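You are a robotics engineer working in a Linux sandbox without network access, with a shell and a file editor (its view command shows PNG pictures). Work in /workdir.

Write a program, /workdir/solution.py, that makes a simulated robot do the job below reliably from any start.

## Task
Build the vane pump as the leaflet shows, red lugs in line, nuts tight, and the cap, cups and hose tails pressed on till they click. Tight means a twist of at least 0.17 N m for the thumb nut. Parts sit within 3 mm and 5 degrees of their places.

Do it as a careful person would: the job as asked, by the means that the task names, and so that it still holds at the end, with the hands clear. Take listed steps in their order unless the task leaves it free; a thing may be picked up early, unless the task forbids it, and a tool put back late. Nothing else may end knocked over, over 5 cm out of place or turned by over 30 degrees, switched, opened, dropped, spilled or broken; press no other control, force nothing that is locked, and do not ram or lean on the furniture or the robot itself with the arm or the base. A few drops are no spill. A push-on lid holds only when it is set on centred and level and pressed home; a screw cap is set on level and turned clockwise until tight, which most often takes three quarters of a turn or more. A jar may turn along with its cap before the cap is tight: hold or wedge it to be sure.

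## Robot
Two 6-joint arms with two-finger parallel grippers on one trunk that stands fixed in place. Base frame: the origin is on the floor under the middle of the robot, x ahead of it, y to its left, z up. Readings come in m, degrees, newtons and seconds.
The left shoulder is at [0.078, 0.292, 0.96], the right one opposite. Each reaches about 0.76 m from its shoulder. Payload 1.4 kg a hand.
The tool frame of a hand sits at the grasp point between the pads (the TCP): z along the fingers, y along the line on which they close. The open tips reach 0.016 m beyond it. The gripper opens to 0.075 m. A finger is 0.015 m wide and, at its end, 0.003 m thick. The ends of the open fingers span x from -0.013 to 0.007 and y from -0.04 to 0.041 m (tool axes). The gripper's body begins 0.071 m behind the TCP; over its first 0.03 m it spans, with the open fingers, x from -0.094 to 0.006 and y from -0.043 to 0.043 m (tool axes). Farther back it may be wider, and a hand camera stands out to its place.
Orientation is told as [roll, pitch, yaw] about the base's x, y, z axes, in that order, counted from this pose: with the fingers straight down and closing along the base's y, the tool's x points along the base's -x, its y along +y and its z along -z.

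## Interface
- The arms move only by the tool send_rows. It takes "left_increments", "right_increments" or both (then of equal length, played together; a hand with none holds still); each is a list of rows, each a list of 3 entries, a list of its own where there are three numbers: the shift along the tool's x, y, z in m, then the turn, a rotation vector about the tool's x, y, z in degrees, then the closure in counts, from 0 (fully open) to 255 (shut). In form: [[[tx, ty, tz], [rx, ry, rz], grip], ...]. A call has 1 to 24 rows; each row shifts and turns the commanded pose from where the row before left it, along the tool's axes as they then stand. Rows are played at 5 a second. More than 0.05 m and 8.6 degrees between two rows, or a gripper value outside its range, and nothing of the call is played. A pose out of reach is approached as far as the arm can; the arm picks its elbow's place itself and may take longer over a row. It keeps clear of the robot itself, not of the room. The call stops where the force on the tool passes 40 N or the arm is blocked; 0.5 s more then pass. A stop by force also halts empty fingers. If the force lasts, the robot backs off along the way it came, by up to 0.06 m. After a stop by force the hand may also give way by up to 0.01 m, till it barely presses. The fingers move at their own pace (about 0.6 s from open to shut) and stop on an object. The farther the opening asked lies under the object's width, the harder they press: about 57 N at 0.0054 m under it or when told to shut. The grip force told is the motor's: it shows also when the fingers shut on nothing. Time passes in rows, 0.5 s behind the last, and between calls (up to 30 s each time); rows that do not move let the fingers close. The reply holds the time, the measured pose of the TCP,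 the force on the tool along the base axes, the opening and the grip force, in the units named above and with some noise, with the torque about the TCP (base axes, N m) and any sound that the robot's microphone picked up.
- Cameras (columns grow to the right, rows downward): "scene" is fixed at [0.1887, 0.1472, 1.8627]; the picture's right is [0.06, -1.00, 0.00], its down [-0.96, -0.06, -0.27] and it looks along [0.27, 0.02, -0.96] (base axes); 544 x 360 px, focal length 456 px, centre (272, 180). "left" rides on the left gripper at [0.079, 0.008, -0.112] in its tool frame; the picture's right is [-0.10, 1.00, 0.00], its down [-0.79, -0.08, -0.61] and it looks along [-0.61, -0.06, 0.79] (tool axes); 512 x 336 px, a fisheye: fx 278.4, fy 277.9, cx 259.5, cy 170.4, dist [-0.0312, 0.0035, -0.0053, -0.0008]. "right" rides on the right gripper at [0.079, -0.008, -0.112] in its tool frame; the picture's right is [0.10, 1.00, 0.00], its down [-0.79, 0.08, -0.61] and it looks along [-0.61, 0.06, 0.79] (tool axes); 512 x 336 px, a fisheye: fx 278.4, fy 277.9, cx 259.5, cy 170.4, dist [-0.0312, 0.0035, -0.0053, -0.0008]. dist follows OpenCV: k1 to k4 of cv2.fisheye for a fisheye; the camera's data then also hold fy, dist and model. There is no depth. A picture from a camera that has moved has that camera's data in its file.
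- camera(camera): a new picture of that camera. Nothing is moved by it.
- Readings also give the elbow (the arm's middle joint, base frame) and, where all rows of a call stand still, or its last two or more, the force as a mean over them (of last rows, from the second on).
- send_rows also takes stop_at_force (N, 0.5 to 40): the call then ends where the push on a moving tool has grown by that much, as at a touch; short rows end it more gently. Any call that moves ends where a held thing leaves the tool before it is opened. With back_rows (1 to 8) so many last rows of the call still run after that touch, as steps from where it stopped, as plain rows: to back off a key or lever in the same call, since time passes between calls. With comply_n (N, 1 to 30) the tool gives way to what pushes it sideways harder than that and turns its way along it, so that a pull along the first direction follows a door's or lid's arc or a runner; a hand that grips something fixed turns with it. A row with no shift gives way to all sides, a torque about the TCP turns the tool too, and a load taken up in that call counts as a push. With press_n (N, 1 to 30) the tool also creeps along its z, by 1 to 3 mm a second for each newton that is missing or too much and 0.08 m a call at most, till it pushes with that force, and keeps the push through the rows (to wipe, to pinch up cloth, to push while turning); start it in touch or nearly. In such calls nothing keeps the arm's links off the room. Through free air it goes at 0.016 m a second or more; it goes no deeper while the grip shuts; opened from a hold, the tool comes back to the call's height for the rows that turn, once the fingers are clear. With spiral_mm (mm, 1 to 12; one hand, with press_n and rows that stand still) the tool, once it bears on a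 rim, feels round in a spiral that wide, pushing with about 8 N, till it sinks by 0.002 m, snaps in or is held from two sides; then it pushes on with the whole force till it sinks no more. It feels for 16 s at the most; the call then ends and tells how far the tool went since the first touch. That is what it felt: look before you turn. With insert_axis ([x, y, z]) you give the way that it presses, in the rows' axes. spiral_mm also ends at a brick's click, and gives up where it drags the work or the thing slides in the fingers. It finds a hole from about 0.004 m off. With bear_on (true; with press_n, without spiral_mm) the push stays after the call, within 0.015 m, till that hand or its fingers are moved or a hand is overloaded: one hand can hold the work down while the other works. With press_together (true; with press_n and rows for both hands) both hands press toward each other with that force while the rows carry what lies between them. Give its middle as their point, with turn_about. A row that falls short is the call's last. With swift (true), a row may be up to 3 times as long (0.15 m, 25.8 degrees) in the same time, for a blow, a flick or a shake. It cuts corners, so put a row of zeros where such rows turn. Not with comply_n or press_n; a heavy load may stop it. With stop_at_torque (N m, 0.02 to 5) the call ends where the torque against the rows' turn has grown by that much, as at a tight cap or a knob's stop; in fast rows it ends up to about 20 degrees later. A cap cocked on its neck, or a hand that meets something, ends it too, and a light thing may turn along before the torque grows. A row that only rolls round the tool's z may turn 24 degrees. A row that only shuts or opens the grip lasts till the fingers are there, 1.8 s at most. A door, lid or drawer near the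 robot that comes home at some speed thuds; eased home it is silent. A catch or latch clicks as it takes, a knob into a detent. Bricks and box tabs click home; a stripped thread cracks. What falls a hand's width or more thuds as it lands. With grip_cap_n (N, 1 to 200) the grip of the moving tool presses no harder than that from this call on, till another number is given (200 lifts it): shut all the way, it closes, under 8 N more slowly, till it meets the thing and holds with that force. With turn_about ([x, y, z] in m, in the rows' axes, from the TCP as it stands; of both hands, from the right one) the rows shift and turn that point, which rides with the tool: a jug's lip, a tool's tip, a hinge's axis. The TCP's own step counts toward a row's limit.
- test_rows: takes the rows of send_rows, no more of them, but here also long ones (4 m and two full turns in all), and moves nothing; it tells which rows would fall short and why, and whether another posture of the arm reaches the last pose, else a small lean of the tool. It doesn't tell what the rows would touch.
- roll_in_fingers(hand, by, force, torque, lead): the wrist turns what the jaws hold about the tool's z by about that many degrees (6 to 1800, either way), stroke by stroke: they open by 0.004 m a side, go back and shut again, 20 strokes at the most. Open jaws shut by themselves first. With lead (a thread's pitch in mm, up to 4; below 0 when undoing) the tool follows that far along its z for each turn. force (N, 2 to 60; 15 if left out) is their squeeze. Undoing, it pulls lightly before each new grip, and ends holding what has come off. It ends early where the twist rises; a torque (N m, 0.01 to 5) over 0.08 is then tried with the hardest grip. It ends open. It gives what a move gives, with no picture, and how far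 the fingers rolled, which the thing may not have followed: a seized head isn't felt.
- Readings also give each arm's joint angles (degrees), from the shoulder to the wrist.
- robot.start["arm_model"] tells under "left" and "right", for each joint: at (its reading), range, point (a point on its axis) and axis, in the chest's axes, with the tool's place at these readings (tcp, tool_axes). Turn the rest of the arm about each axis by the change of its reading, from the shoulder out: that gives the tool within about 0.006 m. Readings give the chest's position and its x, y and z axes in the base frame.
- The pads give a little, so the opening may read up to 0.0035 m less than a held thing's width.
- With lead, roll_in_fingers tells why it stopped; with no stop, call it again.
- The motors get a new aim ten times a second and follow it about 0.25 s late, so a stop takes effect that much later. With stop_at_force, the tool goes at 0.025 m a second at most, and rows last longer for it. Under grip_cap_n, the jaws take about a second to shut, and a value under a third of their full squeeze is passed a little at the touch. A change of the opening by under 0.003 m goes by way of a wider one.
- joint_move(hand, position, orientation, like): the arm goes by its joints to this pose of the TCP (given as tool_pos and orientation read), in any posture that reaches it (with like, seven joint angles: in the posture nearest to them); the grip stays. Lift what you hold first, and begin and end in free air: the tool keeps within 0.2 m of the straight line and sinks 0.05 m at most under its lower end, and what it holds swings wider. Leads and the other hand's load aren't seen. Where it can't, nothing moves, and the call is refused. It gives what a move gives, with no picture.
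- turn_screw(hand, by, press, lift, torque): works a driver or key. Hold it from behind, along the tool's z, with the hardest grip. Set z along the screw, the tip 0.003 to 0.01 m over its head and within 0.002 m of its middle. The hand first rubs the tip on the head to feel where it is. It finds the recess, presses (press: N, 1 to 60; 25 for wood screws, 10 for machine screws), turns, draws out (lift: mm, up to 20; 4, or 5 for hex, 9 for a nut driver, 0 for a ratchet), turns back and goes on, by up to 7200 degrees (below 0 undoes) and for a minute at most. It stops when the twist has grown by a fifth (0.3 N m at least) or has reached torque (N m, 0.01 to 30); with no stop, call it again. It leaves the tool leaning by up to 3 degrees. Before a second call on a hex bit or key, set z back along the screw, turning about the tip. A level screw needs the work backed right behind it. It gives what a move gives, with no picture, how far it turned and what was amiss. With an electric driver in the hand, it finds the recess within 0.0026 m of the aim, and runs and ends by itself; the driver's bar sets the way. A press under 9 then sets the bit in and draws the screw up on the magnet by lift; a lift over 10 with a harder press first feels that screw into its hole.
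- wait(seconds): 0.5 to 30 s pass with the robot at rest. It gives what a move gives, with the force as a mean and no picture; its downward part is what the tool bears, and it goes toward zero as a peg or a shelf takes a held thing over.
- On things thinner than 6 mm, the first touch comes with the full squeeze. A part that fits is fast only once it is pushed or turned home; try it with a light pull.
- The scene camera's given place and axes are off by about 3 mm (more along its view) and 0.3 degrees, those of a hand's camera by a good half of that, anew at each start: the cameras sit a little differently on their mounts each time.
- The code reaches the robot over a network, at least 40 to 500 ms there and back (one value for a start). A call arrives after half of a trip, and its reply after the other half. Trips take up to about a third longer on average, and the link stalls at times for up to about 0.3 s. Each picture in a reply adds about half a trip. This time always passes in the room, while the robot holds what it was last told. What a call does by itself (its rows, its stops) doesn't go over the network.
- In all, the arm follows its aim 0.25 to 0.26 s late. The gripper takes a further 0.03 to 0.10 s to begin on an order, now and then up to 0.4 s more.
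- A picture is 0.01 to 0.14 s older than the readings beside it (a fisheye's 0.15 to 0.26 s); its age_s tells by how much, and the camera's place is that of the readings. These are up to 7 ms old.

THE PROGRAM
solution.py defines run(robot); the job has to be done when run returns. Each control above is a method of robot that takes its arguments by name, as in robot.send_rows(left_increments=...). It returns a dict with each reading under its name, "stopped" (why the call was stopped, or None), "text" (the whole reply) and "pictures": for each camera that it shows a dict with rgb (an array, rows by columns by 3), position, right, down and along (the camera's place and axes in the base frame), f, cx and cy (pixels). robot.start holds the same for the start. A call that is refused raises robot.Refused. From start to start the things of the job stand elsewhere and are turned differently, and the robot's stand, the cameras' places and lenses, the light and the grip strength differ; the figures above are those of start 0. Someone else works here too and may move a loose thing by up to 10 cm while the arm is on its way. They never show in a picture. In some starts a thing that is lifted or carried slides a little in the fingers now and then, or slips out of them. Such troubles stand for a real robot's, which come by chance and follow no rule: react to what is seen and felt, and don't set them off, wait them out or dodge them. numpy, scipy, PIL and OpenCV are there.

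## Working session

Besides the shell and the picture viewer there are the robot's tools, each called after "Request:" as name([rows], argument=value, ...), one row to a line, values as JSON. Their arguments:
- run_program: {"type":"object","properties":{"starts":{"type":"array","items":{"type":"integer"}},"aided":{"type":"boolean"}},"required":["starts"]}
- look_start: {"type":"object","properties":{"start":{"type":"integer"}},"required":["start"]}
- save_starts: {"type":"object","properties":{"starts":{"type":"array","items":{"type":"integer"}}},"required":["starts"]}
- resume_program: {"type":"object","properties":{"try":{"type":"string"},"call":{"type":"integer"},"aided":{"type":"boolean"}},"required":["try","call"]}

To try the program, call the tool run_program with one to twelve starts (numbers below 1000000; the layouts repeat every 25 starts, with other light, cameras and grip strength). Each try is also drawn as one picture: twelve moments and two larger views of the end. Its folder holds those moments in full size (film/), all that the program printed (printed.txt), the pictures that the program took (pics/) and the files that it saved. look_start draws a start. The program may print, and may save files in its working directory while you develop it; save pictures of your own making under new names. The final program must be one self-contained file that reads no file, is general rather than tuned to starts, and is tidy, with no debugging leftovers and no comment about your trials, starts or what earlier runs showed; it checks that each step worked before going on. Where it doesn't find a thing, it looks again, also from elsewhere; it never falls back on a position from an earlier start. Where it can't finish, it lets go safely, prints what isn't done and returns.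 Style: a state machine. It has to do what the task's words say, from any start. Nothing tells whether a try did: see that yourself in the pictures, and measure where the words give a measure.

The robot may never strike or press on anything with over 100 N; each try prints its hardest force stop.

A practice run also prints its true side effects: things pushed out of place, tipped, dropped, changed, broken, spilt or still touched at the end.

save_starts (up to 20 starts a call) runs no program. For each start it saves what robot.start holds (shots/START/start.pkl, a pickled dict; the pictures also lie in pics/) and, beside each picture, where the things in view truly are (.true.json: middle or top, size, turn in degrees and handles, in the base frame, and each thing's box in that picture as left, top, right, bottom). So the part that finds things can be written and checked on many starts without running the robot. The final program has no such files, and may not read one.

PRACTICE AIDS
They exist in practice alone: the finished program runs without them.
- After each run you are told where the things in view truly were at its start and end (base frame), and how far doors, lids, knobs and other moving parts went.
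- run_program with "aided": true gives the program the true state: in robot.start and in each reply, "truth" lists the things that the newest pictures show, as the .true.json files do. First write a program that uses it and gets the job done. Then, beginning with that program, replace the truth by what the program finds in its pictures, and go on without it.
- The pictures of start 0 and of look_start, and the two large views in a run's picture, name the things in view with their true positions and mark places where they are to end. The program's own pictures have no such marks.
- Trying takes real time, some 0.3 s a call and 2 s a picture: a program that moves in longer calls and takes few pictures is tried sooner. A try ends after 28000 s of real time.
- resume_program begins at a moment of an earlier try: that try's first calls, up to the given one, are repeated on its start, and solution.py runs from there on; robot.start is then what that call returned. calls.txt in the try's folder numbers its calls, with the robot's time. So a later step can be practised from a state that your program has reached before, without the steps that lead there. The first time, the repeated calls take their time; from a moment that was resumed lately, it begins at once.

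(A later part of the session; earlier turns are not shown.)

View /workdir/v/m0.png

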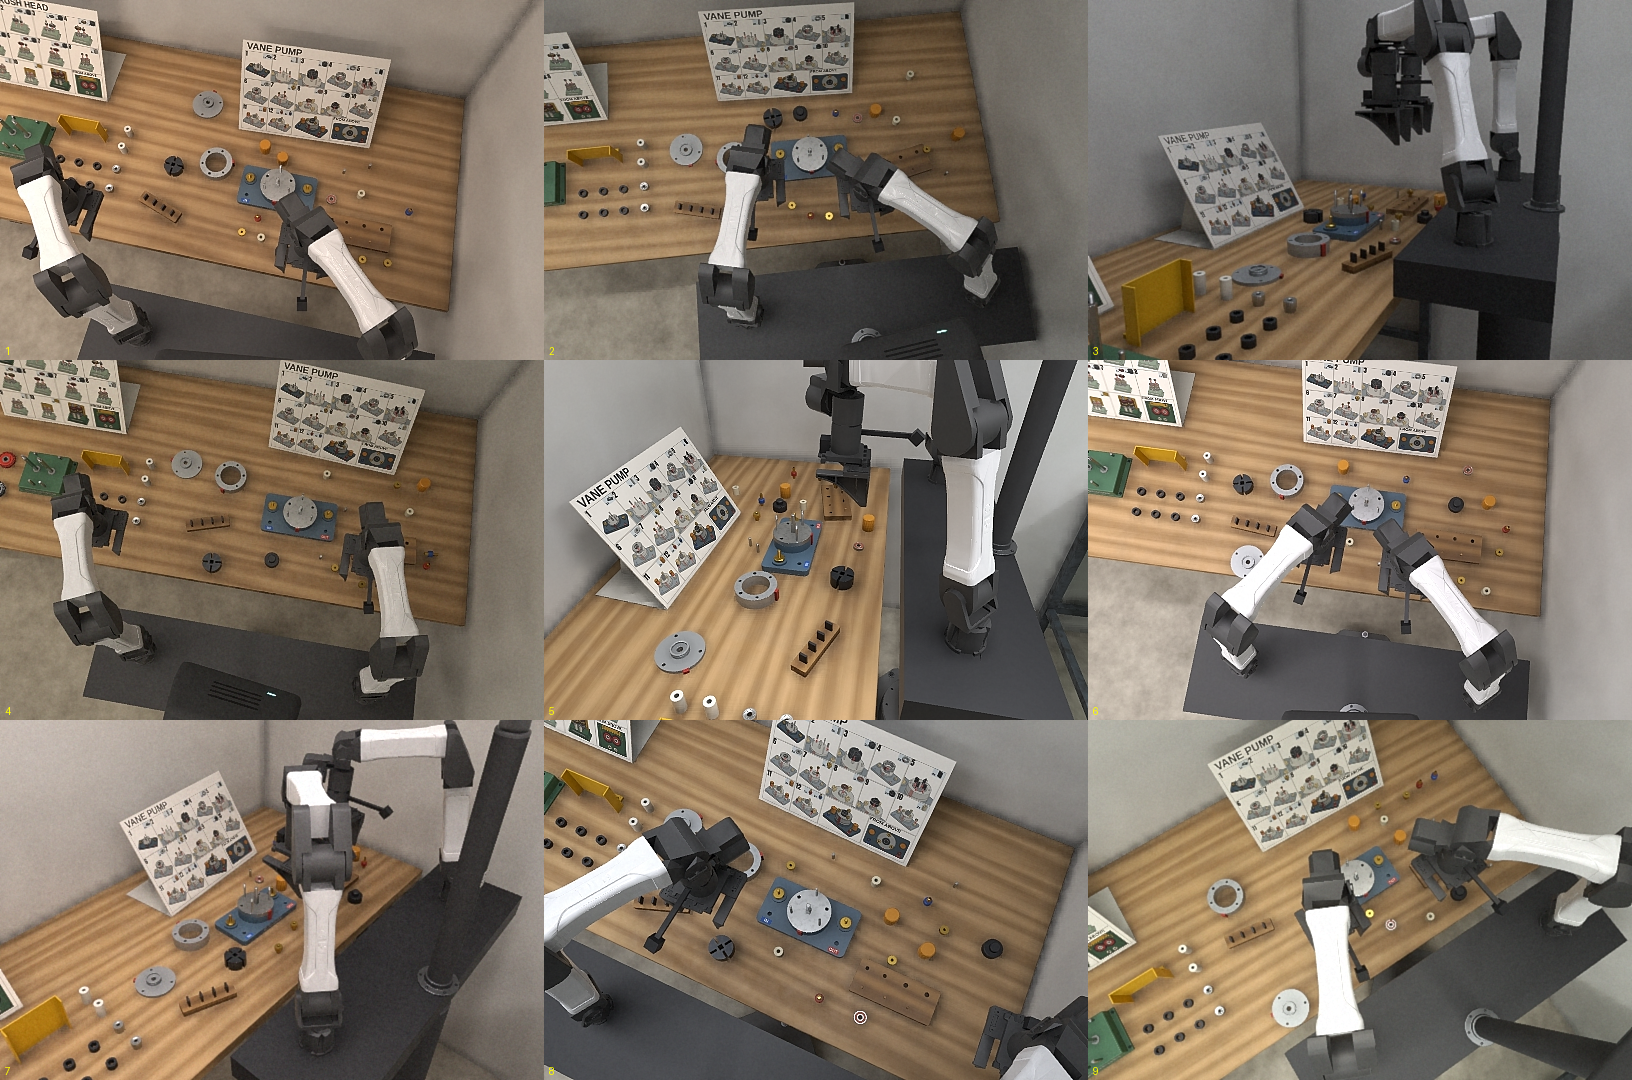

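View /workdir/v/m1.png

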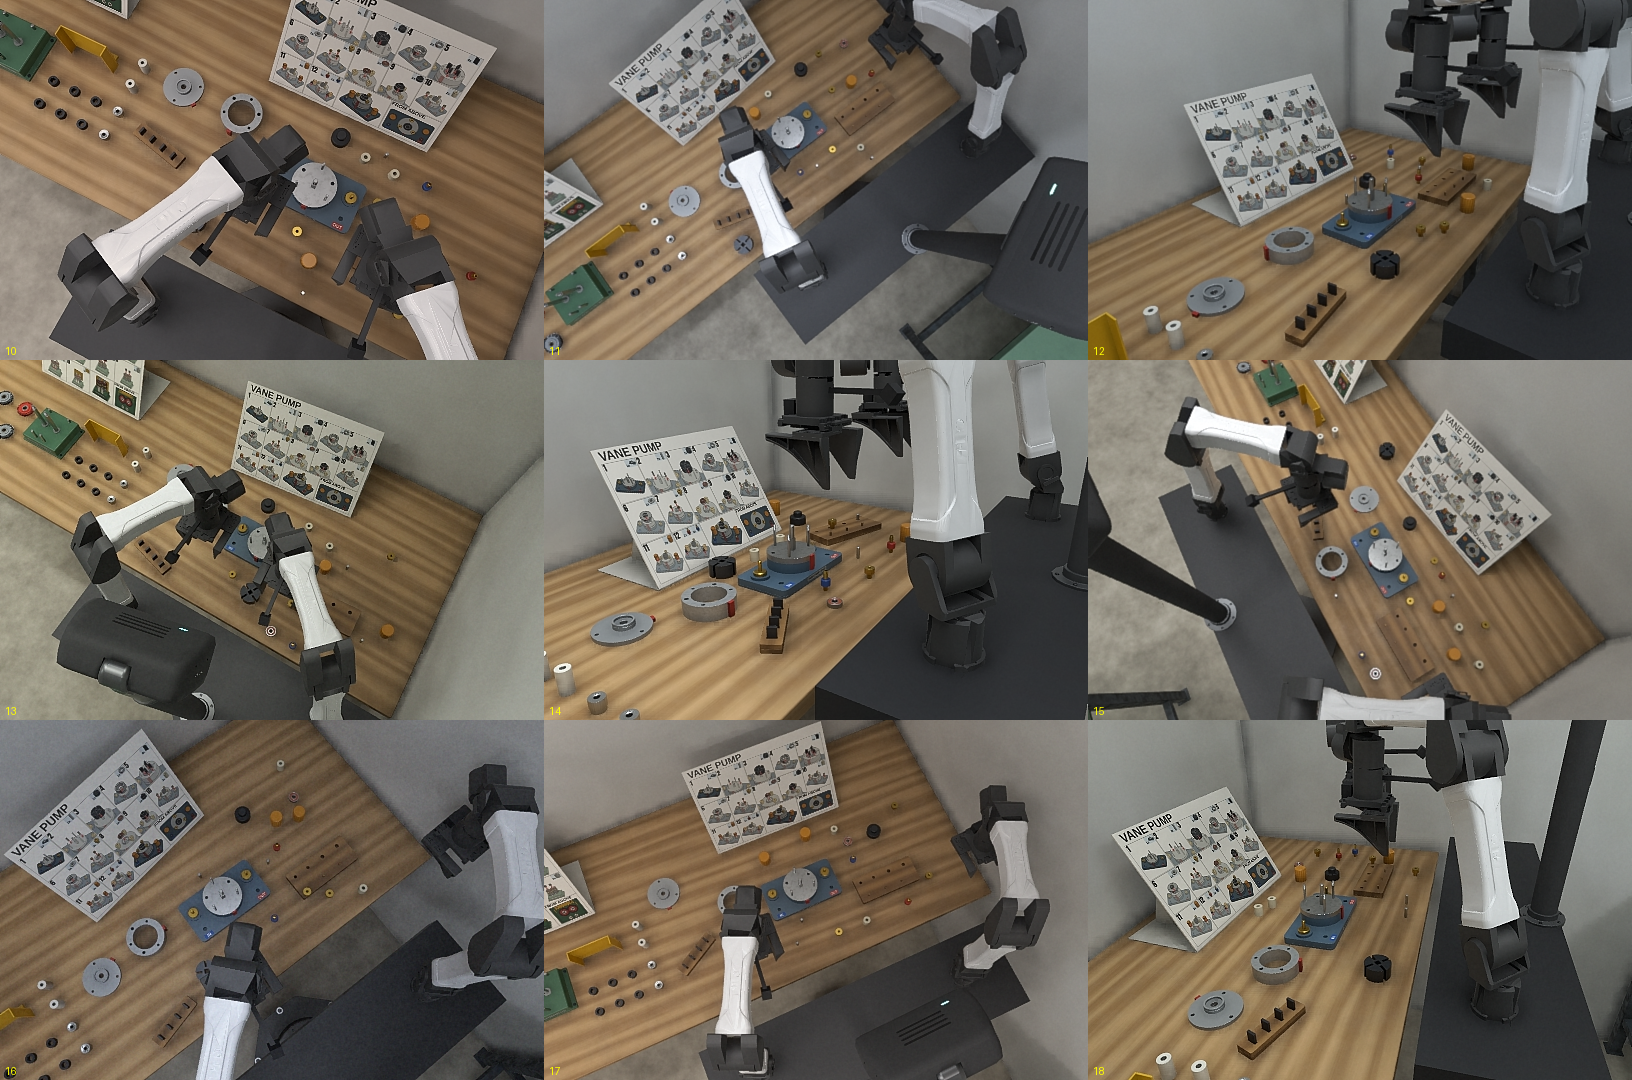

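View /workdir/v/m2.png

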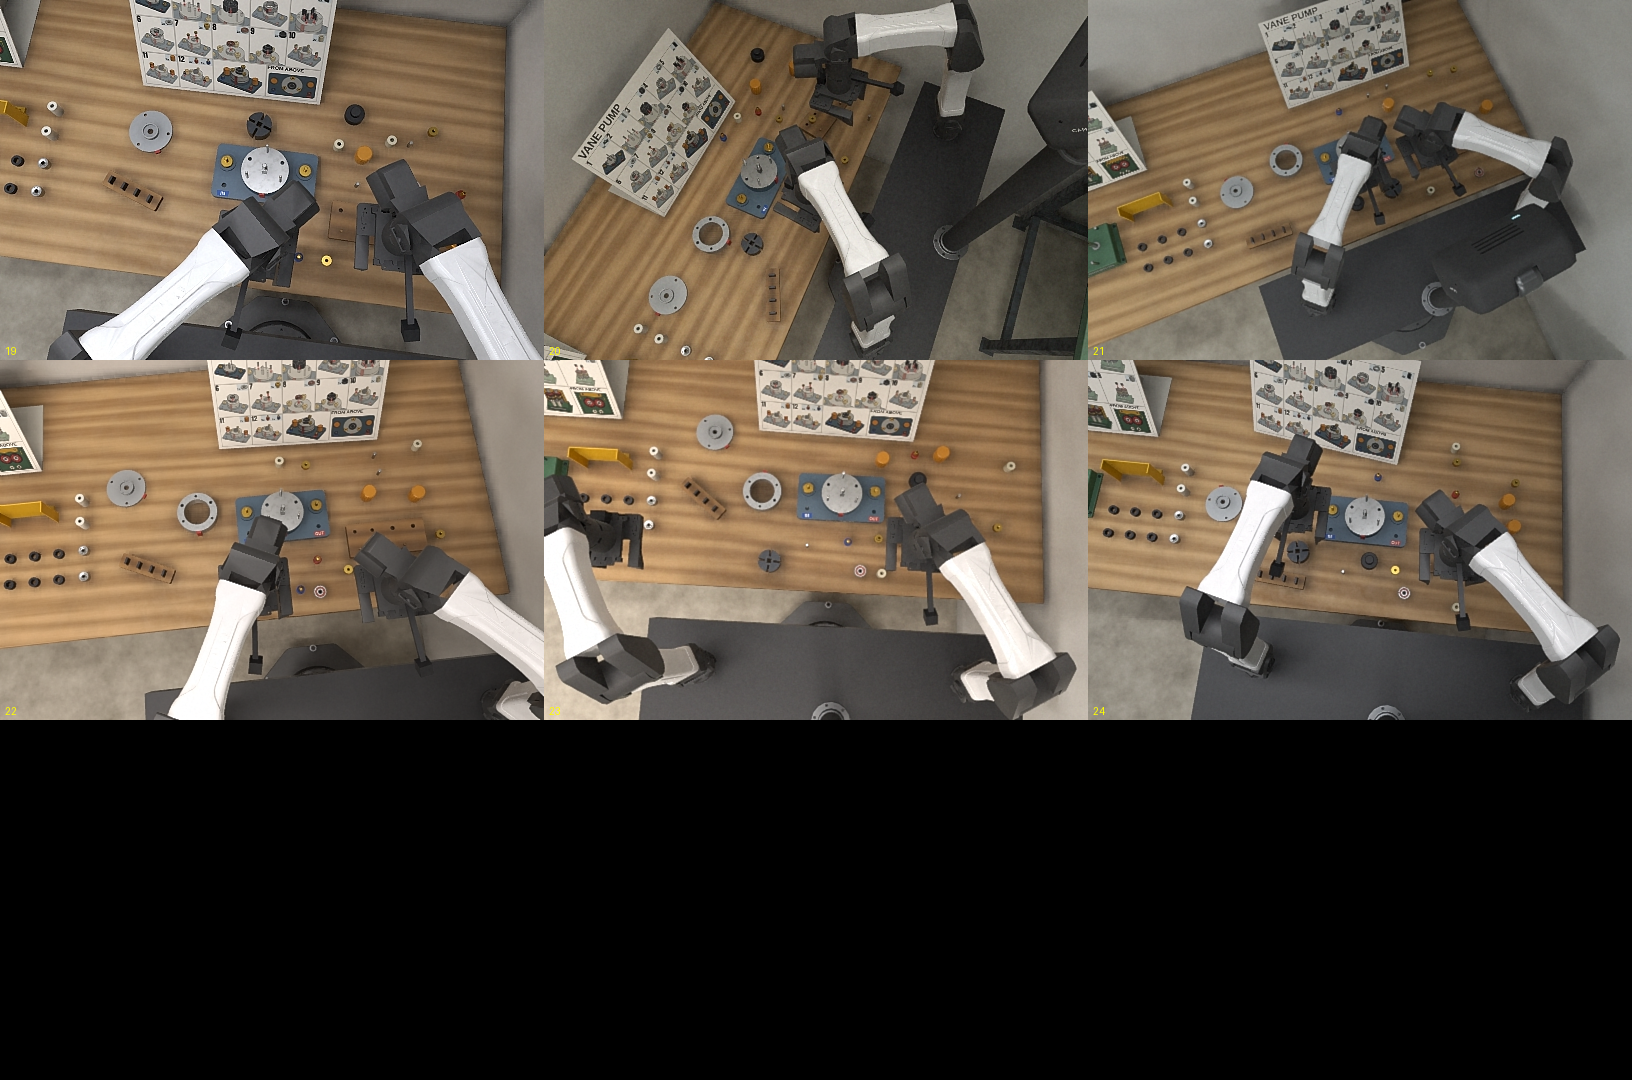

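```bash
cd /workdir; cat > truths.py <<'E'
import json,glob,collections
def truth(s):
    out=[]
    for c in ['scene','left','right']:
        for t in json.load(open(f'shots/{s}/pics/000_{c}.true.json'))['things']:
            if not any(o['name']==t['name'] and o['centre']==t['centre'] for o in out): out.append(t)
    return out
if __name__=='__main__':
    D=collections.defaultdict(list)
    for s in range(25):
        for t in truth(s): D[t['name']].append((s,t))
    import numpy as np
    for n,l in D.items():
        c=np.array([t['centre'] for s,t in l])
        print(n,len(l),l[0][1]['size'],'min',c.min(0),'max',c.max(0),'tilts',collections.Counter(t['tilt'] for s,t in l), 'foot',collections.Counter(t['foot_top_z'][0] for s,t in l), set(k for s,t in l for k in t))
    for n in ['cylinder ring','end plate','slotted rotor']:
        print(n,[(s,t['centre'][:2],t['yaw']) for s,t in D[n]])
E
python3 truths.py
```

```text
slotted rotor 25 [0.057, 0.057, 0.03] min [ 0.256 -0.071  0.755] max [0.666 0.425 0.755] tilts Counter({0: 25}) foot Counter({0.74: 25}) {'box', 'size', 'tilt', 'foot_top_z', 'centre', 'yaw', 'name'}
cylinder ring 25 [0.1, 0.106, 0.03] min [0.296 0.011 0.755] max [0.639 0.381 0.755] tilts Counter({0: 25}) foot Counter({0.74: 25}) {'box', 'size', 'tilt', 'foot_top_z', 'centre', 'yaw', 'name'}
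end plate 25 [0.1, 0.106, 0.02] min [0.251 0.163 0.75 ] max [0.8   0.494 0.75 ] tilts Counter({0: 25}) foot Counter({0.74: 25}) {'box', 'size', 'tilt', 'foot_top_z', 'centre', 'yaw', 'name'}
carbon vane 100 [0.017, 0.005, 0.029] min [0.245 0.128 0.763] max [0.509 0.514 0.763] tilts Counter({0: 100}) foot Counter({0.748: 100}) {'box', 'size', 'tilt', 'foot_top_z', 'centre', 'yaw', 'name'}
dowel pin 37 [0.008, 0.008, 0.028] min [ 0.223 -0.425  0.754] max [0.684 0.138 0.758] tilts Counter({0: 37}) foot Counter({0.74: 36, 0.744: 1}) {'box', 'size', 'tilt', 'foot_top_z', 'centre', 'yaw', 'name'}
ball bearing 25 [0.03, 0.03, 0.009] min [ 0.238 -0.396  0.744] max [0.756 0.332 0.744] tilts Counter({0: 25}) foot Counter({0.74: 25}) {'box', 'size', 'tilt', 'foot_top_z', 'centre', 'yaw', 'name'}
felt filter 50 [0.022, 0.022, 0.026] min [ 0.24  -0.464  0.753] max [0.778 0.086 0.753] tilts Counter({0: 50}) foot Counter({0.74: 50}) {'box', 'size', 'tilt', 'foot_top_z', 'centre', 'yaw', 'name'}
thumb nut 75 [0.022, 0.022, 0.024] min [ 0.254 -0.458  0.751] max [0.705 0.163 0.769] tilts Counter({0: 73, 90: 1, 180: 1}) foot Counter({0.74: 63, 0.757: 11, 0.738: 1}) {'box', 'size', 'tilt', 'foot_top_z', 'centre', 'yaw', 'name'}
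blue hose tail 24 [0.02, 0.02, 0.043] min [ 0.231 -0.486  0.75 ] max [0.662 0.141 0.761] tilts Counter({0: 23, 90: 1}) foot Counter({0.74: 23, 0.738: 1}) {'box', 'size', 'tilt', 'foot_top_z', 'centre', 'yaw', 'name'}
red hose tail 10 [0.02, 0.02, 0.043] min [ 0.401 -0.461  0.761] max [0.724 0.084 0.761] tilts Counter({0: 10}) foot Counter({0.74: 10}) {'box', 'size', 'tilt', 'foot_top_z', 'centre', 'yaw', 'name'}
bearing cap 4 [0.045, 0.045, 0.035] min [ 0.298 -0.259  0.757] max [0.72  0.094 0.757] tilts Counter({0: 4}) foot Counter({0.74: 4}) {'box', 'size', 'tilt', 'foot_top_z', 'centre', 'yaw', 'name'}
cylinder ring [(0, [0.573, 0.311], 90.0), (1, [0.593, 0.244], 16.0), (2, [0.516, 0.326], -175.0), (3, [0.461, 0.159], -113.0), (4, [0.639, 0.183], -111.0), (5, [0.491, 0.142], -99.0), (6, [0.598, 0.294], -99.0), (7, [0.573, 0.182], 89.0), (8, [0.506, 0.204], 42.0), (9, [0.609, 0.381], -126.0), (10, [0.534, 0.325], -98.0), (11, [0.452, 0.308], -86.0), (12, [0.566, 0.304], 159.0), (13, [0.475, 0.305], -120.0), (14, [0.53, 0.211], -90.0), (15, [0.296, 0.011], -24.0), (16, [0.588, 0.167], -9.0), (17, [0.538, 0.201], -113.0), (18, [0.482, 0.154], -79.0), (19, [0.342, 0.118], 111.0), (20, [0.543, 0.207], -90.0), (21, [0.504, 0.246], 70.0), (22, [0.576, 0.307], -89.0), (23, [0.504, 0.204], 86.0), (24, [0.449, 0.346], 175.0)]
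end plate [(0, [0.614, 0.49], 84.0), (1, [0.8, 0.329], 80.0), (2, [0.564, 0.467], -79.0), (3, [0.485, 0.337], -75.0), (4, [0.668, 0.337], 171.0), (5, [0.595, 0.335], -143.0), (6, [0.339, 0.367], -29.0), (7, [0.517, 0.352], 126.0), (8, [0.534, 0.39], 58.0), (9, [0.251, 0.387], 167.0), (10, [0.539, 0.486], -34.0), (11, [0.489, 0.494], 107.0), (12, [0.572, 0.489], -169.0), (13, [0.532, 0.451], 94.0), (14, [0.604, 0.345], -20.0), (15, [0.499, 0.163], -63.0), (16, [0.577, 0.32], 25.0), (17, [0.66, 0.392], -90.0), (18, [0.547, 0.295], 70.0), (19, [0.568, 0.37], -62.0), (20, [0.577, 0.399], 180.0), (21, [0.471, 0.421], 111.0), (22, [0.667, 0.485], -29.0), (23, [0.662, 0.345], -47.0), (24, [0.462, 0.485], 109.0)]
slotted rotor [(0, [0.38, 0.406], 87.0), (1, [0.558, 0.374], 88.0), (2, [0.634, 0.195], -83.0), (3, [0.571, -0.071], -118.0), (4, [0.355, 0.185], -174.0), (5, [0.299, 0.064], -105.0), (6, [0.573, 0.425], 15.0), (7, [0.413, 0.169], 88.0), (8, [0.29, 0.149], -122.0), (9, [0.282, 0.24], 1.0), (10, [0.262, 0.308], -132.0), (11, [0.256, 0.422], -79.0), (12, [0.365, 0.248], 78.0), (13, [0.302, 0.059], 153.0), (14, [0.619, 0.081], -173.0), (15, [0.666, 0.287], -81.0), (16, [0.418, 0.094], 154.0), (17, [0.41, 0.178], 55.0), (18, [0.273, 0.117], -138.0), (19, [0.611, 0.123], -110.0), (20, [0.431, 0.186], -7.0), (21, [0.302, -0.022], -81.0), (22, [0.417, 0.218], -109.0), (23, [0.319, 0.173], -5.0), (24, [0.344, 0.262], 12.0)]
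```

Request:
look_start(start=5)

```text
time: 0.0
left_tool_pos: [0.2649, 0.0694, 1.0082]
left_orientation: [-0.1, -0.4, -0.2]
left_wrist_force: [-1.1, -0.2, -0.2]
left_wrist_torque: [0.03, 0.0, 0.0]
left_gripper_width: 0.0749
left_grasp_force: 0.1
left_joint angles: [43.0, 14.9, 0.0, 81.2, 83.5, 90.2, 42.7]
left_elbow: [0.1241, 0.2402, 1.215]
right_tool_pos: [0.3174, -0.233, 1.0312]
right_orientation: [0.4, -0.1, 0.1]
right_wrist_force: [-0.9, -0.3, 0.2]
right_wrist_torque: [0.02, 0.02, -0.01]
right_gripper_width: 0.0749
right_grasp_force: 0.1
right_joint angles: [12.4, 8.9, 0.0, 83.2, 87.7, 89.6, 12.3]
right_elbow: [0.12, -0.287, 1.2209]
chest position: [-0.0001, -0.0001, 0.9598]
chest axes: [[1.0, 0.0, 0.0], [0.0, 1.0, 0.0], [0.0, 0.0, 1.0]]
pictures: runs/003_start5/pics/000_scene.png, runs/003_start5/pics/000_right.png, runs/003_start5/pics/000_left.png
```

```bash
cd /workdir; python3 -c "
from PIL import Image
im=Image.open('runs/003_start5/pics/000_scene.png'); im.resize((im.width*3,im.height*3),Image.LANCZOS).save('v/a.png')
im=Image.open('shots/5/pics/000_scene.png').crop((20,60,340,330)); im.resize((im.width*5,im.height*5),Image.LANCZOS).save('v/b.png')
"
```

```text
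(no output)
```

View /workdir/v/b.png

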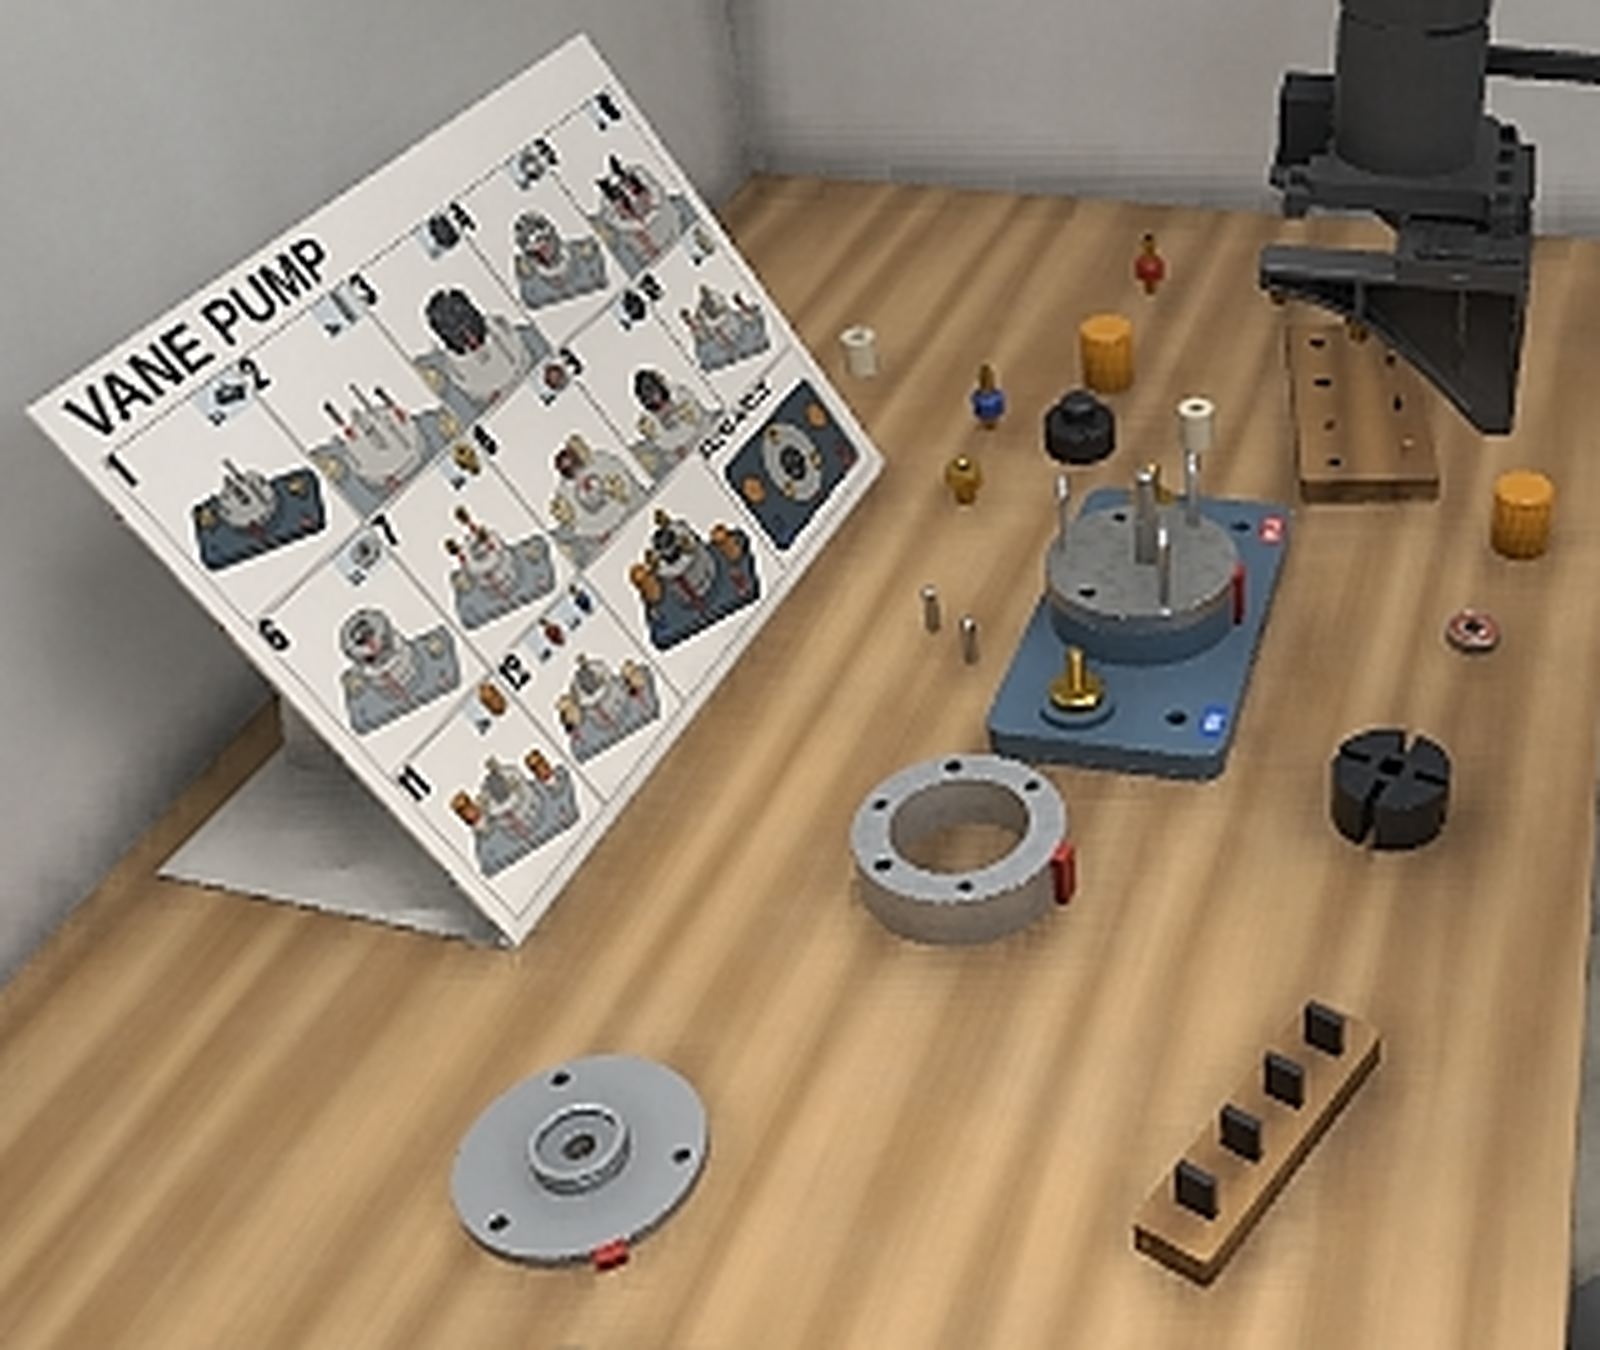

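```bash
cd /workdir; cat > solution.py <<'E'
import numpy as np, time, os, sys
def show(r,h='left'):
    print(r['time'], r[h+'_tool_pos'], r[h+'_orientation'], r[h+'_wrist_force'], r[h+'_joint angles'], r['stopped'], list(r['pictures']))
def run(robot):
    print(os.getcwd(), os.listdir('.'), sys.version, os.cpu_count(), [a for a in dir(robot) if not a.startswith('_')])
    t=time.time()
    z=[[0,0,0],[0,0,0],0]
    r=robot.send_rows(left_increments=[z]*2); print(r['text']); print(r.keys()); show(r); print(time.time()-t)
    r=robot.send_rows(left_increments=[[[-0.02,0,0.01],[0,0,0],0]]*5); show(r); print(time.time()-t)
    for i in range(3):
        r=robot.send_rows(left_increments=[z]*2); show(r); print(time.time()-t)
    for i in range(12):
        r=robot.send_rows(left_increments=[[[0,0.001,0],[0,0,0],0]]); show(r)
    for i in range(12):
        r=robot.send_rows(left_increments=[[[0,-0.001,0],[0,0,0],0]]); show(r)
    for i in range(10):
        r=robot.send_rows(left_increments=[[[0.001,0,0],[0,0,0],0]]); show(r)
    for i in range(10):
        r=robot.send_rows(left_increments=[[[0,0,0.001],[0,0,0],0]]); show(r)
    print(time.time()-t)
    r=robot.wait(seconds=1); print(r['text']); print(time.time()-t)
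    r=robot.camera(camera='left'); print(r['text']); print(r.keys()); print(time.time()-t)
    r=robot.test_rows(left_increments=[[[0,0,-0.3],[0,0,0],0]]); print(r['text']); print(r.keys())
    r=robot.joint_move(hand='left',position=[0.4,0.3,0.95],orientation=[0,0,30]); print(r['text']); print(time.time()-t)
E
```

```text
(no output)
```

Request:
run_program(starts=[0], aided=true)

```text
start 0: the program ran to its end; ended at 51 s after 53 calls; force stops 0; side effects: none; picture: runs/004_start0/film.png
truly, at the start (base frame, m): slotted rotor middle [0.38, 0.406, 0.755], turned 87.0 degrees; cylinder ring middle [0.573, 0.311, 0.755], turned 90.0 degrees; end plate middle [0.614, 0.49, 0.75], turned 84.0 degrees; carbon vane middle [0.509, 0.499, 0.763], turned -24.0 degrees; carbon vane middle [0.496, 0.47, 0.763], turned -24.0 degrees; carbon vane middle [0.483, 0.441, 0.763], turned -24.0 degrees; carbon vane middle [0.47, 0.411, 0.763], turned -24.0 degrees; dowel pin middle [0.328, -0.127, 0.754], turned 2.0 degrees; ball bearing middle [0.696, -0.121, 0.744], turned -163.0 degrees; felt filter middle [0.398, 0.053, 0.753], turned -117.0 degrees; felt filter middle [0.691, -0.173, 0.753], turned -151.0 degrees; thumb nut middle [0.525, -0.23, 0.751], turned -92.0 degrees; thumb nut middle [0.557, -0.158, 0.752], turned -34.0 degrees; thumb nut middle [0.473, -0.068, 0.769], turned 138.0 degrees; blue hose tail middle [0.453, 0.116, 0.761], turned -90.0 degrees; red hose tail middle [0.724, -0.226, 0.761], turned 147.0 degrees
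truly, at the end (base frame, m): slotted rotor middle [0.38, 0.406, 0.755], turned 87.0 degrees; cylinder ring middle [0.573, 0.311, 0.755], turned 90.0 degrees; end plate middle [0.614, 0.49, 0.75], turned 84.0 degrees; carbon vane middle [0.509, 0.499, 0.763], turned -24.0 degrees; carbon vane middle [0.496, 0.47, 0.763], turned -24.0 degrees; carbon vane middle [0.483, 0.441, 0.763], turned -24.0 degrees; carbon vane middle [0.47, 0.411, 0.763], turned -24.0 degrees; dowel pin middle [0.328, -0.127, 0.754], turned 2.0 degrees; dowel pin middle [0.619, -0.174, 0.754], turned -110.0 degrees; ball bearing middle [0.696, -0.121, 0.744], turned -163.0 degrees; felt filter middle [0.398, 0.053, 0.753], turned -117.0 degrees; felt filter middle [0.691, -0.173, 0.753], turned -151.0 degrees; thumb nut middle [0.525, -0.23, 0.751], turned -92.0 degrees; thumb nut middle [0.557, -0.158, 0.752], turned -34.0 degrees; thumb nut middle [0.473, -0.068, 0.769], turned 138.0 degrees; blue hose tail middle [0.453, 0.116, 0.761], turned -90.0 degrees
82.9, 73.9, 89.7, 18.6] None []
43.5 [0.3715, 0.1788, 0.9501] [-0.2, 0.5, -0.1] [2.3, 0.5, 0.6] [18.7, 23.5, 0.0, 83.0, 73.9, 89.7, 18.6] None []
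44.4 [0.3718, 0.1788, 0.9491] [-0.2, 0.4, -0.1] [2.5, -1.1, 0.8] [18.7, 23.5, 0.0, 83.2, 73.6, 89.7, 18.6] None []
45.4 [0.3719, 0.1784, 0.9489] [-0.2, 0.3, -0.2] [4.2, -1.7, 1.3] [18.7, 23.5, 0.0, 83.2, 73.5, 89.7, 18.6] None []
46.3 [0.3722, 0.1784, 0.9478] [-0.2, 0.3, -0.1] [-0.6, -0.6, 0.1] [18.7, 23.5, 0.0, 83.5, 73.2, 89.7, 18.6] None []
47.2 [0.3712, 0.1787, 0.9459] [-0.2, 0.5, -0.2] [1.4, -1.5, 0.6] [18.7, 23.5, 0.0, 83.9, 72.9, 89.7, 18.6] None []
23.441535472869873
time: 49.0
left_tool_pos: [0.3711, 0.1787, 0.9459]
left_orientation: [-0.2, 0.5, -0.2]
left_wrist_force: [1.9, 0.0, 0.3]
left_mean force: [2.36, -0.28, 0.6]
left_wrist_torque: [0.03, 0.0, 0.0]
left_gripper_width: 0.075
left_grasp_force: 0.1
left_joint angles: [18.7, 23.5, 0.0, 83.9, 72.9, 89.7, 18.6]
left_elbow: [0.179, 0.26, 1.2019]
right_tool_pos: [0.2639, -0.0715, 1.0079]
right_orientation: [0.0, -0.4, 0.3]
right_wrist_force: [-0.5, 0.3, 0.2]
right_mean force: [0.02, -0.09, 0.18]
right_wrist_torque: [-0.02, -0.01, -0.02]
right_gripper_width: 0.075
right_grasp_force: 0.1
right_joint angles: [42.8, 14.5, 0.0, 81.8, 83.4, 90.3, 42.5]
right_elbow: [0.1229, -0.2418, 1.2161]
chest position: [0.0, -0.0001, 0.9599]
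chest axes: [[1.0, 0.0, 0.0], [0.0, 1.0, 0.0], [0.0, 0.0, 1.0]]
24.20068383216858
taken
dict_keys(['stopped', 'text', 'taken', 'truth', 'pictures'])
25.199864625930786
left hand would fall short: row 1 (row 1: joint 4 at its end (1 is at the shoulder); short by 0.235 m and 0.0 degrees; no clear posture reaches the last pose from here)
dict_keys(['stopped', 'text', 'left hand would fall short', 'truth', 'pictures'])
time: 50.7
left_tool_pos: [0.3995, 0.3002, 0.9494]
left_orientation: [0.0, -0.1, 29.7]
left_wrist_force: [-2.9, 0.1, -2.4]
left_wrist_torque: [0.0, -0.05, -0.02]
left_gripper_width: 0.075
left_grasp_force: 0.1
left_joint angles: [-3.3, 23.7, 0.0, 82.7, 73.5, 90.0, 26.4]
left_elbow: [0.186, 0.307, 1.2018]
right_tool_pos: [0.2638, -0.0714, 1.0079]
right_orientation: [0.0, -0.4, 0.3]
right_wrist_force: [-0.7, -0.8, -1.0]
right_wrist_torque: [-0.04, -0.02, -0.01]
right_gripper_width: 0.075
right_grasp_force: 0.0
right_joint angles: [42.8, 14.5, 0.0, 81.8, 83.4, 90.3, 42.5]
right_elbow: [0.123, -0.2411, 1.216]
chest position: [0.0, -0.0001, 0.9599]
chest axes: [[1.0, 0.0, 0.0], [0.0, 1.0, 0.0], [0.0, 0.0, 1.0]]
26.276590824127197
```

```bash
cd /workdir; ls -R runs/004_start0 | head -40; head -95 runs/004_start0/printed.txt | cut -c1-400; head -8 runs/004_start0/calls.txt
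```

```text
runs/004_start0:
calls.txt
film
film.png
pics
printed.txt
solution.py

runs/004_start0/film:
00_0s.png
01_5s.png
02_11s.png
03_16s.png
04_22s.png
05_28s.png
06_28s.png
07_33s.png
08_39s.png
09_44s.png
10_50s.png
11_51s.png

runs/004_start0/pics:
000_left.json
000_left.png
000_right.json
000_right.png
000_scene.json
000_scene.png
059_left.json
059_left.png
/workdir/runs/004_start0 ['.link', 'solution.py', 'printed.txt', 'pics'] 3.13.15 (main, Aug  5 2026, 12:25:43) [GCC 15.3.0] 2 ['Refused', 'start']
time: 1.1
left_tool_pos: [0.2812, 0.178, 1.0077]
left_orientation: [-0.5, -0.1, -0.1]
left_wrist_force: [0.0, -0.2, 0.6]
left_mean force: [0.01, -0.23, 0.32]
left_wrist_torque: [-0.01, -0.01, -0.01]
left_gripper_width: 0.075
left_grasp_force: 0.0
left_joint angles: [24.5, 4.3, 0.0, 93.9, 81.6, 89.6, 24.3]
left_elbow: [0.096, 0.283, 1.223]
right_tool_pos: [0.2639, -0.0716, 1.0079]
right_orientation: [0.0, -0.4, 0.3]
right_wrist_force: [-0.1, 0.4, -0.8]
right_mean force: [0.1, -0.23, 0.21]
right_wrist_torque: [0.04, -0.01, -0.01]
right_gripper_width: 0.075
right_grasp_force: 0.1
right_joint angles: [42.8, 14.5, 0.0, 81.8, 83.4, 90.3, 42.5]
right_elbow: [0.1229, -0.2418, 1.2161]
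left joints allow a turn about the tool's z of: [150.0, -90.0]
chest position: [0.0, -0.0001, 0.9599]
chest axes: [[1.0, 0.0, 0.0], [0.0, 1.0, 0.0], [0.0, 0.0, 1.0]]
dict_keys(['stopped', 'text', 'time', 'left_tool_pos', 'left_orientation', 'left_wrist_force', 'left_mean force', 'left_wrist_torque', 'left_gripper_width', 'left_grasp_force', 'left_joint angles', 'left_elbow', 'right_tool_pos', 'right_orientation', 'right_wrist_force', 'right_mean force', 'right_wrist_torque', 'right_gripper_width', 'right_grasp_force', 'right_joint angles', 'right_elbow', "left
1.1 [0.2812, 0.178, 1.0077] [-0.5, -0.1, -0.1] [0.0, -0.2, 0.6] [24.5, 4.3, 0.0, 93.9, 81.6, 89.6, 24.3] None []
0.4217233657836914
2.8 [0.3772, 0.1787, 0.9591] [-0.3, 0.1, 0.0] [-3.2, 0.5, -1.5] [18.4, 24.4, 0.0, 79.7, 75.9, 89.7, 18.4] None []
1.1181621551513672
3.9 [0.3774, 0.1786, 0.9591] [-0.3, 0.0, 0.0] [-2.6, 0.4, -0.7] [18.4, 24.4, 0.0, 79.7, 75.9, 89.7, 18.5] None []
1.5666897296905518
5.0 [0.3774, 0.1786, 0.9591] [-0.3, 0.0, 0.0] [-2.2, 0.5, -1.2] [18.4, 24.4, 0.0, 79.7, 75.9, 89.7, 18.5] None []
1.972855806350708
6.2 [0.3775, 0.1786, 0.9591] [-0.3, 0.0, 0.0] [-1.6, -0.5, -0.8] [18.4, 24.4, 0.0, 79.6, 75.9, 89.7, 18.5] None []
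2.7076141834259033
7.1 [0.3775, 0.1786, 0.9591] [-0.3, 0.0, 0.0] [-2.7, 0.7, -0.7] [18.4, 24.4, 0.0, 79.6, 75.9, 89.7, 18.5] None []
8.1 [0.3787, 0.1799, 0.9593] [-0.3, 0.0, 0.0] [-1.4, 0.6, 0.3] [18.2, 24.4, 0.0, 79.6, 75.8, 89.7, 18.2] None []
9.0 [0.3786, 0.1806, 0.9591] [-0.3, 0.0, 0.0] [-2.4, 1.0, -1.2] [18.1, 24.4, 0.0, 79.6, 75.9, 89.7, 18.1] None []
9.9 [0.3792, 0.1812, 0.9592] [-0.3, -0.1, 0.0] [-1.2, 0.1, -0.8] [17.9, 24.4, 0.0, 79.6, 75.8, 89.7, 18.0] None []
10.9 [0.3792, 0.1812, 0.9592] [-0.3, -0.1, 0.0] [-2.0, 0.1, -0.8] [17.9, 24.4, 0.0, 79.6, 75.8, 89.7, 18.0] None []
11.8 [0.3796, 0.1829, 0.9592] [-0.3, -0.1, 0.0] [-2.9, 0.9, -0.5] [17.7, 24.4, 0.0, 79.6, 75.8, 89.7, 17.7] None []
12.7 [0.3798, 0.1832, 0.9592] [-0.3, -0.1, 0.0] [-0.8, -0.1, -0.3] [17.7, 24.4, 0.0, 79.6, 75.8, 89.7, 17.7] None []
13.7 [0.3803, 0.1846, 0.9588] [-0.3, -0.1, 0.0] [-0.1, -0.6, -0.3] [17.4, 24.4, 0.0, 79.6, 75.8, 89.7, 17.5] None []
14.6 [0.3807, 0.1854, 0.959] [-0.4, -0.2, 0.0] [0.9, -0.9, 1.6] [17.3, 24.4, 0.0, 79.6, 75.8, 89.7, 17.3] None []
15.5 [0.3811, 0.187, 0.959] [-0.4, -0.1, 0.0] [0.1, -0.7, -0.1] [17.1, 24.4, 0.0, 79.6, 75.8, 89.7, 17.1] None []
16.5 [0.3808, 0.1869, 0.9584] [-0.3, -0.1, 0.0] [1.0, -0.5, 1.2] [17.1, 24.4, 0.0, 79.8, 75.7, 89.7, 17.1] None []
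17.4 [0.381, 0.1884, 0.9583] [-0.3, -0.1, 0.0] [3.4, -0.7, 2.2] [16.8, 24.4, 0.0, 79.8, 75.7, 89.7, 16.9] None []
18.3 [0.3808, 0.1881, 0.9579] [-0.3, 0.0, 0.0] [2.5, -0.1, 0.8] [16.9, 24.4, 0.0, 79.9, 75.6, 89.7, 16.9] None []
19.3 [0.3807, 0.188, 0.958] [-0.3, 0.0, -0.1] [0.1, -0.2, 1.0] [17.0, 24.4, 0.0, 79.9, 75.7, 89.7, 16.9] None []
20.2 [0.3805, 0.1877, 0.958] [-0.3, 0.0, -0.1] [0.4, 0.4, 0.5] [17.0, 24.4, 0.0, 79.9, 75.7, 89.7, 16.9] None []
21.1 [0.3802, 0.1871, 0.958] [-0.3, 0.0, -0.2] [-1.0, 0.0, -0.2] [17.1, 24.4, 0.0, 79.9, 75.7, 89.7, 16.9] None []
22.1 [0.3802, 0.1868, 0.958] [-0.3, 0.0, -0.2] [-2.2, 0.3, -0.9] [17.2, 24.4, 0.0, 79.9, 75.7, 89.7, 17.0] None []
23.0 [0.3801, 0.1857, 0.9581] [-0.3, 0.0, -0.2] [-1.6, 1.4, -1.2] [17.3, 24.4, 0.0, 79.8, 75.7, 89.7, 17.1] None []
23.9 [0.38, 0.1854, 0.9581] [-0.3, 0.0, -0.2] [-2.4, 1.2, -0.1] [17.4, 24.4, 0.0, 79.8, 75.7, 89.7, 17.2] None []
24.9 [0.3794, 0.1843, 0.9582] [-0.3, 0.0, -0.2] [-2.4, 1.2, 0.1] [17.5, 24.4, 0.0, 79.8, 75.7, 89.7, 17.3] None []
25.8 [0.3802, 0.1822, 0.9587] [-0.4, -0.2, -0.2] [-1.1, 1.7, -0.6] [17.8, 24.5, 0.0, 79.6, 75.7, 89.7, 17.6] None []
26.7 [0.3799, 0.1813, 0.9588] [-0.4, -0.2, -0.2] [-2.3, 1.1, -0.6] [18.0, 24.5, 0.0, 79.5, 75.7, 89.7, 17.8] None []
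27.7 [0.38, 0.1801, 0.959] [-0.4, -0.3, -0.2] [-3.1, 1.2, -0.6] [18.1, 24.5, 0.0, 79.4, 75.7, 89.7, 17.9] None []
28.6 [0.3795, 0.1796, 0.9586] [-0.4, -0.2, -0.2] [-1.4, 1.0, -0.7] [18.2, 24.6, 0.0, 79.4, 75.7, 89.7, 18.0] None []
29.5 [0.3796, 0.1794, 0.9587] [-0.4, -0.2, -0.2] [-0.6, 0.7, -0.2] [18.3, 24.6, 0.0, 79.4, 75.7, 89.7, 18.1] None []
30.4 [0.3794, 0.1787, 0.9587] [-0.4, -0.2, -0.2] [0.4, 0.5, 0.1] [18.4, 24.6, 0.0, 79.4, 75.7, 89.7, 18.2] None []
31.4 [0.3794, 0.1788, 0.9587] [-0.4, -0.2, -0.2] [1.4, -0.2, -0.8] [18.3, 24.6, 0.0, 79.5, 75.7, 89.7, 18.2] None []
32.3 [0.3782, 0.1788, 0.9575] [-0.3, 0.1, -0.2] [2.3, -0.5, 1.3] [18.4, 24.5, 0.0, 79.8, 75.6, 89.7, 18.2] None []
33.2 [0.3768, 0.1794, 0.9558] [-0.2, 0.4, -0.2] [3.0, -0.3, 0.2] [18.4, 24.5, 0.0, 80.2, 75.6, 89.7, 18.2] None []
34.2 [0.3763, 0.1794, 0.9549] [-0.2, 0.4, -0.2] [4.4, -1.4, 0.5] [18.4, 24.5, 0.0, 80.6, 75.4, 89.7, 18.2] None []
35.1 [0.3743, 0.1793, 0.9549] [-0.2, 0.5, -0.2] [3.6, -0.7, 0.7] [18.5, 24.2, 0.0, 81.0, 75.3, 89.7, 18.3] None []
36.0 [0.3743, 0.1793, 0.9549] [-0.2, 0.5, -0.2] [2.6, -1.3, 0.6] [18.5, 24.2, 0.0, 81.0, 75.3, 89.7, 18.3] None []
37.0 [0.3729, 0.1789, 0.9548] [-0.2, 0.5, -0.1] [4.7, -2.3, 1.2] [18.6, 23.8, 0.0, 81.5, 75.1, 89.7, 18.5] None []
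37.9 [0.3722, 0.1791, 0.9553] [-0.2, 0.5, -0.2] [2.7, -0.4, -0.3] [18.6, 23.6, 0.0, 81.6, 75.2, 89.7, 18.5] None []
38.8 [0.3717, 0.1784, 0.9537] [-0.2, 0.5, -0.2] [2.3, -0.1, 0.4] [18.7, 23.6, 0.0, 82.0, 74.8, 89.7, 18.6] None []
39.8 [0.3717, 0.1786, 0.9537] [-0.2, 0.5, -0.2] [2.0, -0.8, 0.2] [18.7, 23.6, 0.0, 82.0, 74.8, 89.7, 18.6] None []
40.7 [0.3714, 0.1785, 0.9522] [-0.2, 0.5, -0.2] [5.2, -0.4, 0.7] [18.7, 23.5, 0.0, 82.5, 74.4, 89.7, 18.6] None []
41.6 [0.3715, 0.1786, 0.9511] [-0.2, 0.5, -0.2] [2.6, -0.5, 0.4] [18.7, 23.5, 0.0, 82.7, 74.2, 89.7, 18.6] None []
42.6 [0.3716, 0.1788, 0.9501] [-0.2, 0.5, -0.1] [2.4, -1.2, 0.9] [18.7, 23.5, 0.0, 82.9, 73.9, 89.7, 18.6] None []
43.5 [0.3715, 0.1788, 0.9501] [-0.2, 0.5, -0.1] [2.3, 0.5, 0.6] [18.7, 23.5, 0.0, 83.0, 73.9, 89.7, 18.6] None []
44.4 [0.3718, 0.1788, 0.9491] [-0.2, 0.4, -0.1] [2.5, -1.1, 0.8] [18.7, 23.5, 0.0, 83.2, 73.6, 89.7, 18.6] None []
45.4 [0.3719, 0.1784, 0.9489] [-0.2, 0.3, -0.2] [4.2, -1.7, 1.3] [18.7, 23.5, 0.0, 83.2, 73.5, 89.7, 18.6] None []
46.3 [0.3722, 0.1784, 0.9478] [-0.2, 0.3, -0.1] [-0.6, -0.6, 0.1] [18.7, 23.5, 0.0, 83.5, 73.2, 89.7, 18.6] None []
47.2 [0.3712, 0.1787, 0.9459] [-0.2, 0.5, -0.2] [1.4, -1.5, 0.6] [18.7, 23.5, 0.0, 83.9, 72.9, 89.7, 18.6] None []
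23.441535472869873
time: 49.0
left_tool_pos: [0.3711, 0.1787, 0.9459]
left_orientation: [-0.2, 0.5, -0.2]
left_wrist_force: [1.9, 0.0, 0.3]
left_mean force: [2.36, -0.28, 0.6]
left_wrist_torque: [0.03, 0.0, 0.0]
left_gripper_width: 0.075
left_grasp_force: 0.1
left_joint angles: [18.7, 23.5, 0.0, 83.9, 72.9, 89.7, 18.6]
left_elbow: [0.179, 0.26, 1.2019]
right_tool_pos: [0.2639, -0.0715, 1.0079]
right_orientation: [0.0, -0.4, 0.3]
right_wrist_force: [-0.5, 0.3, 0.2]
right_mean force: [0.02, -0.09, 0.18]
right_wrist_torque: [-0.02, -0.01, -0.02]
right_gripper_width: 0.075
1 1.1 s send_rows
2 2.8 s send_rows
3 3.9 s send_rows
4 5.0 s send_rows
5 6.2 s send_rows
6 7.1 s send_rows
7 8.1 s send_rows
8 9.0 s send_rows
```

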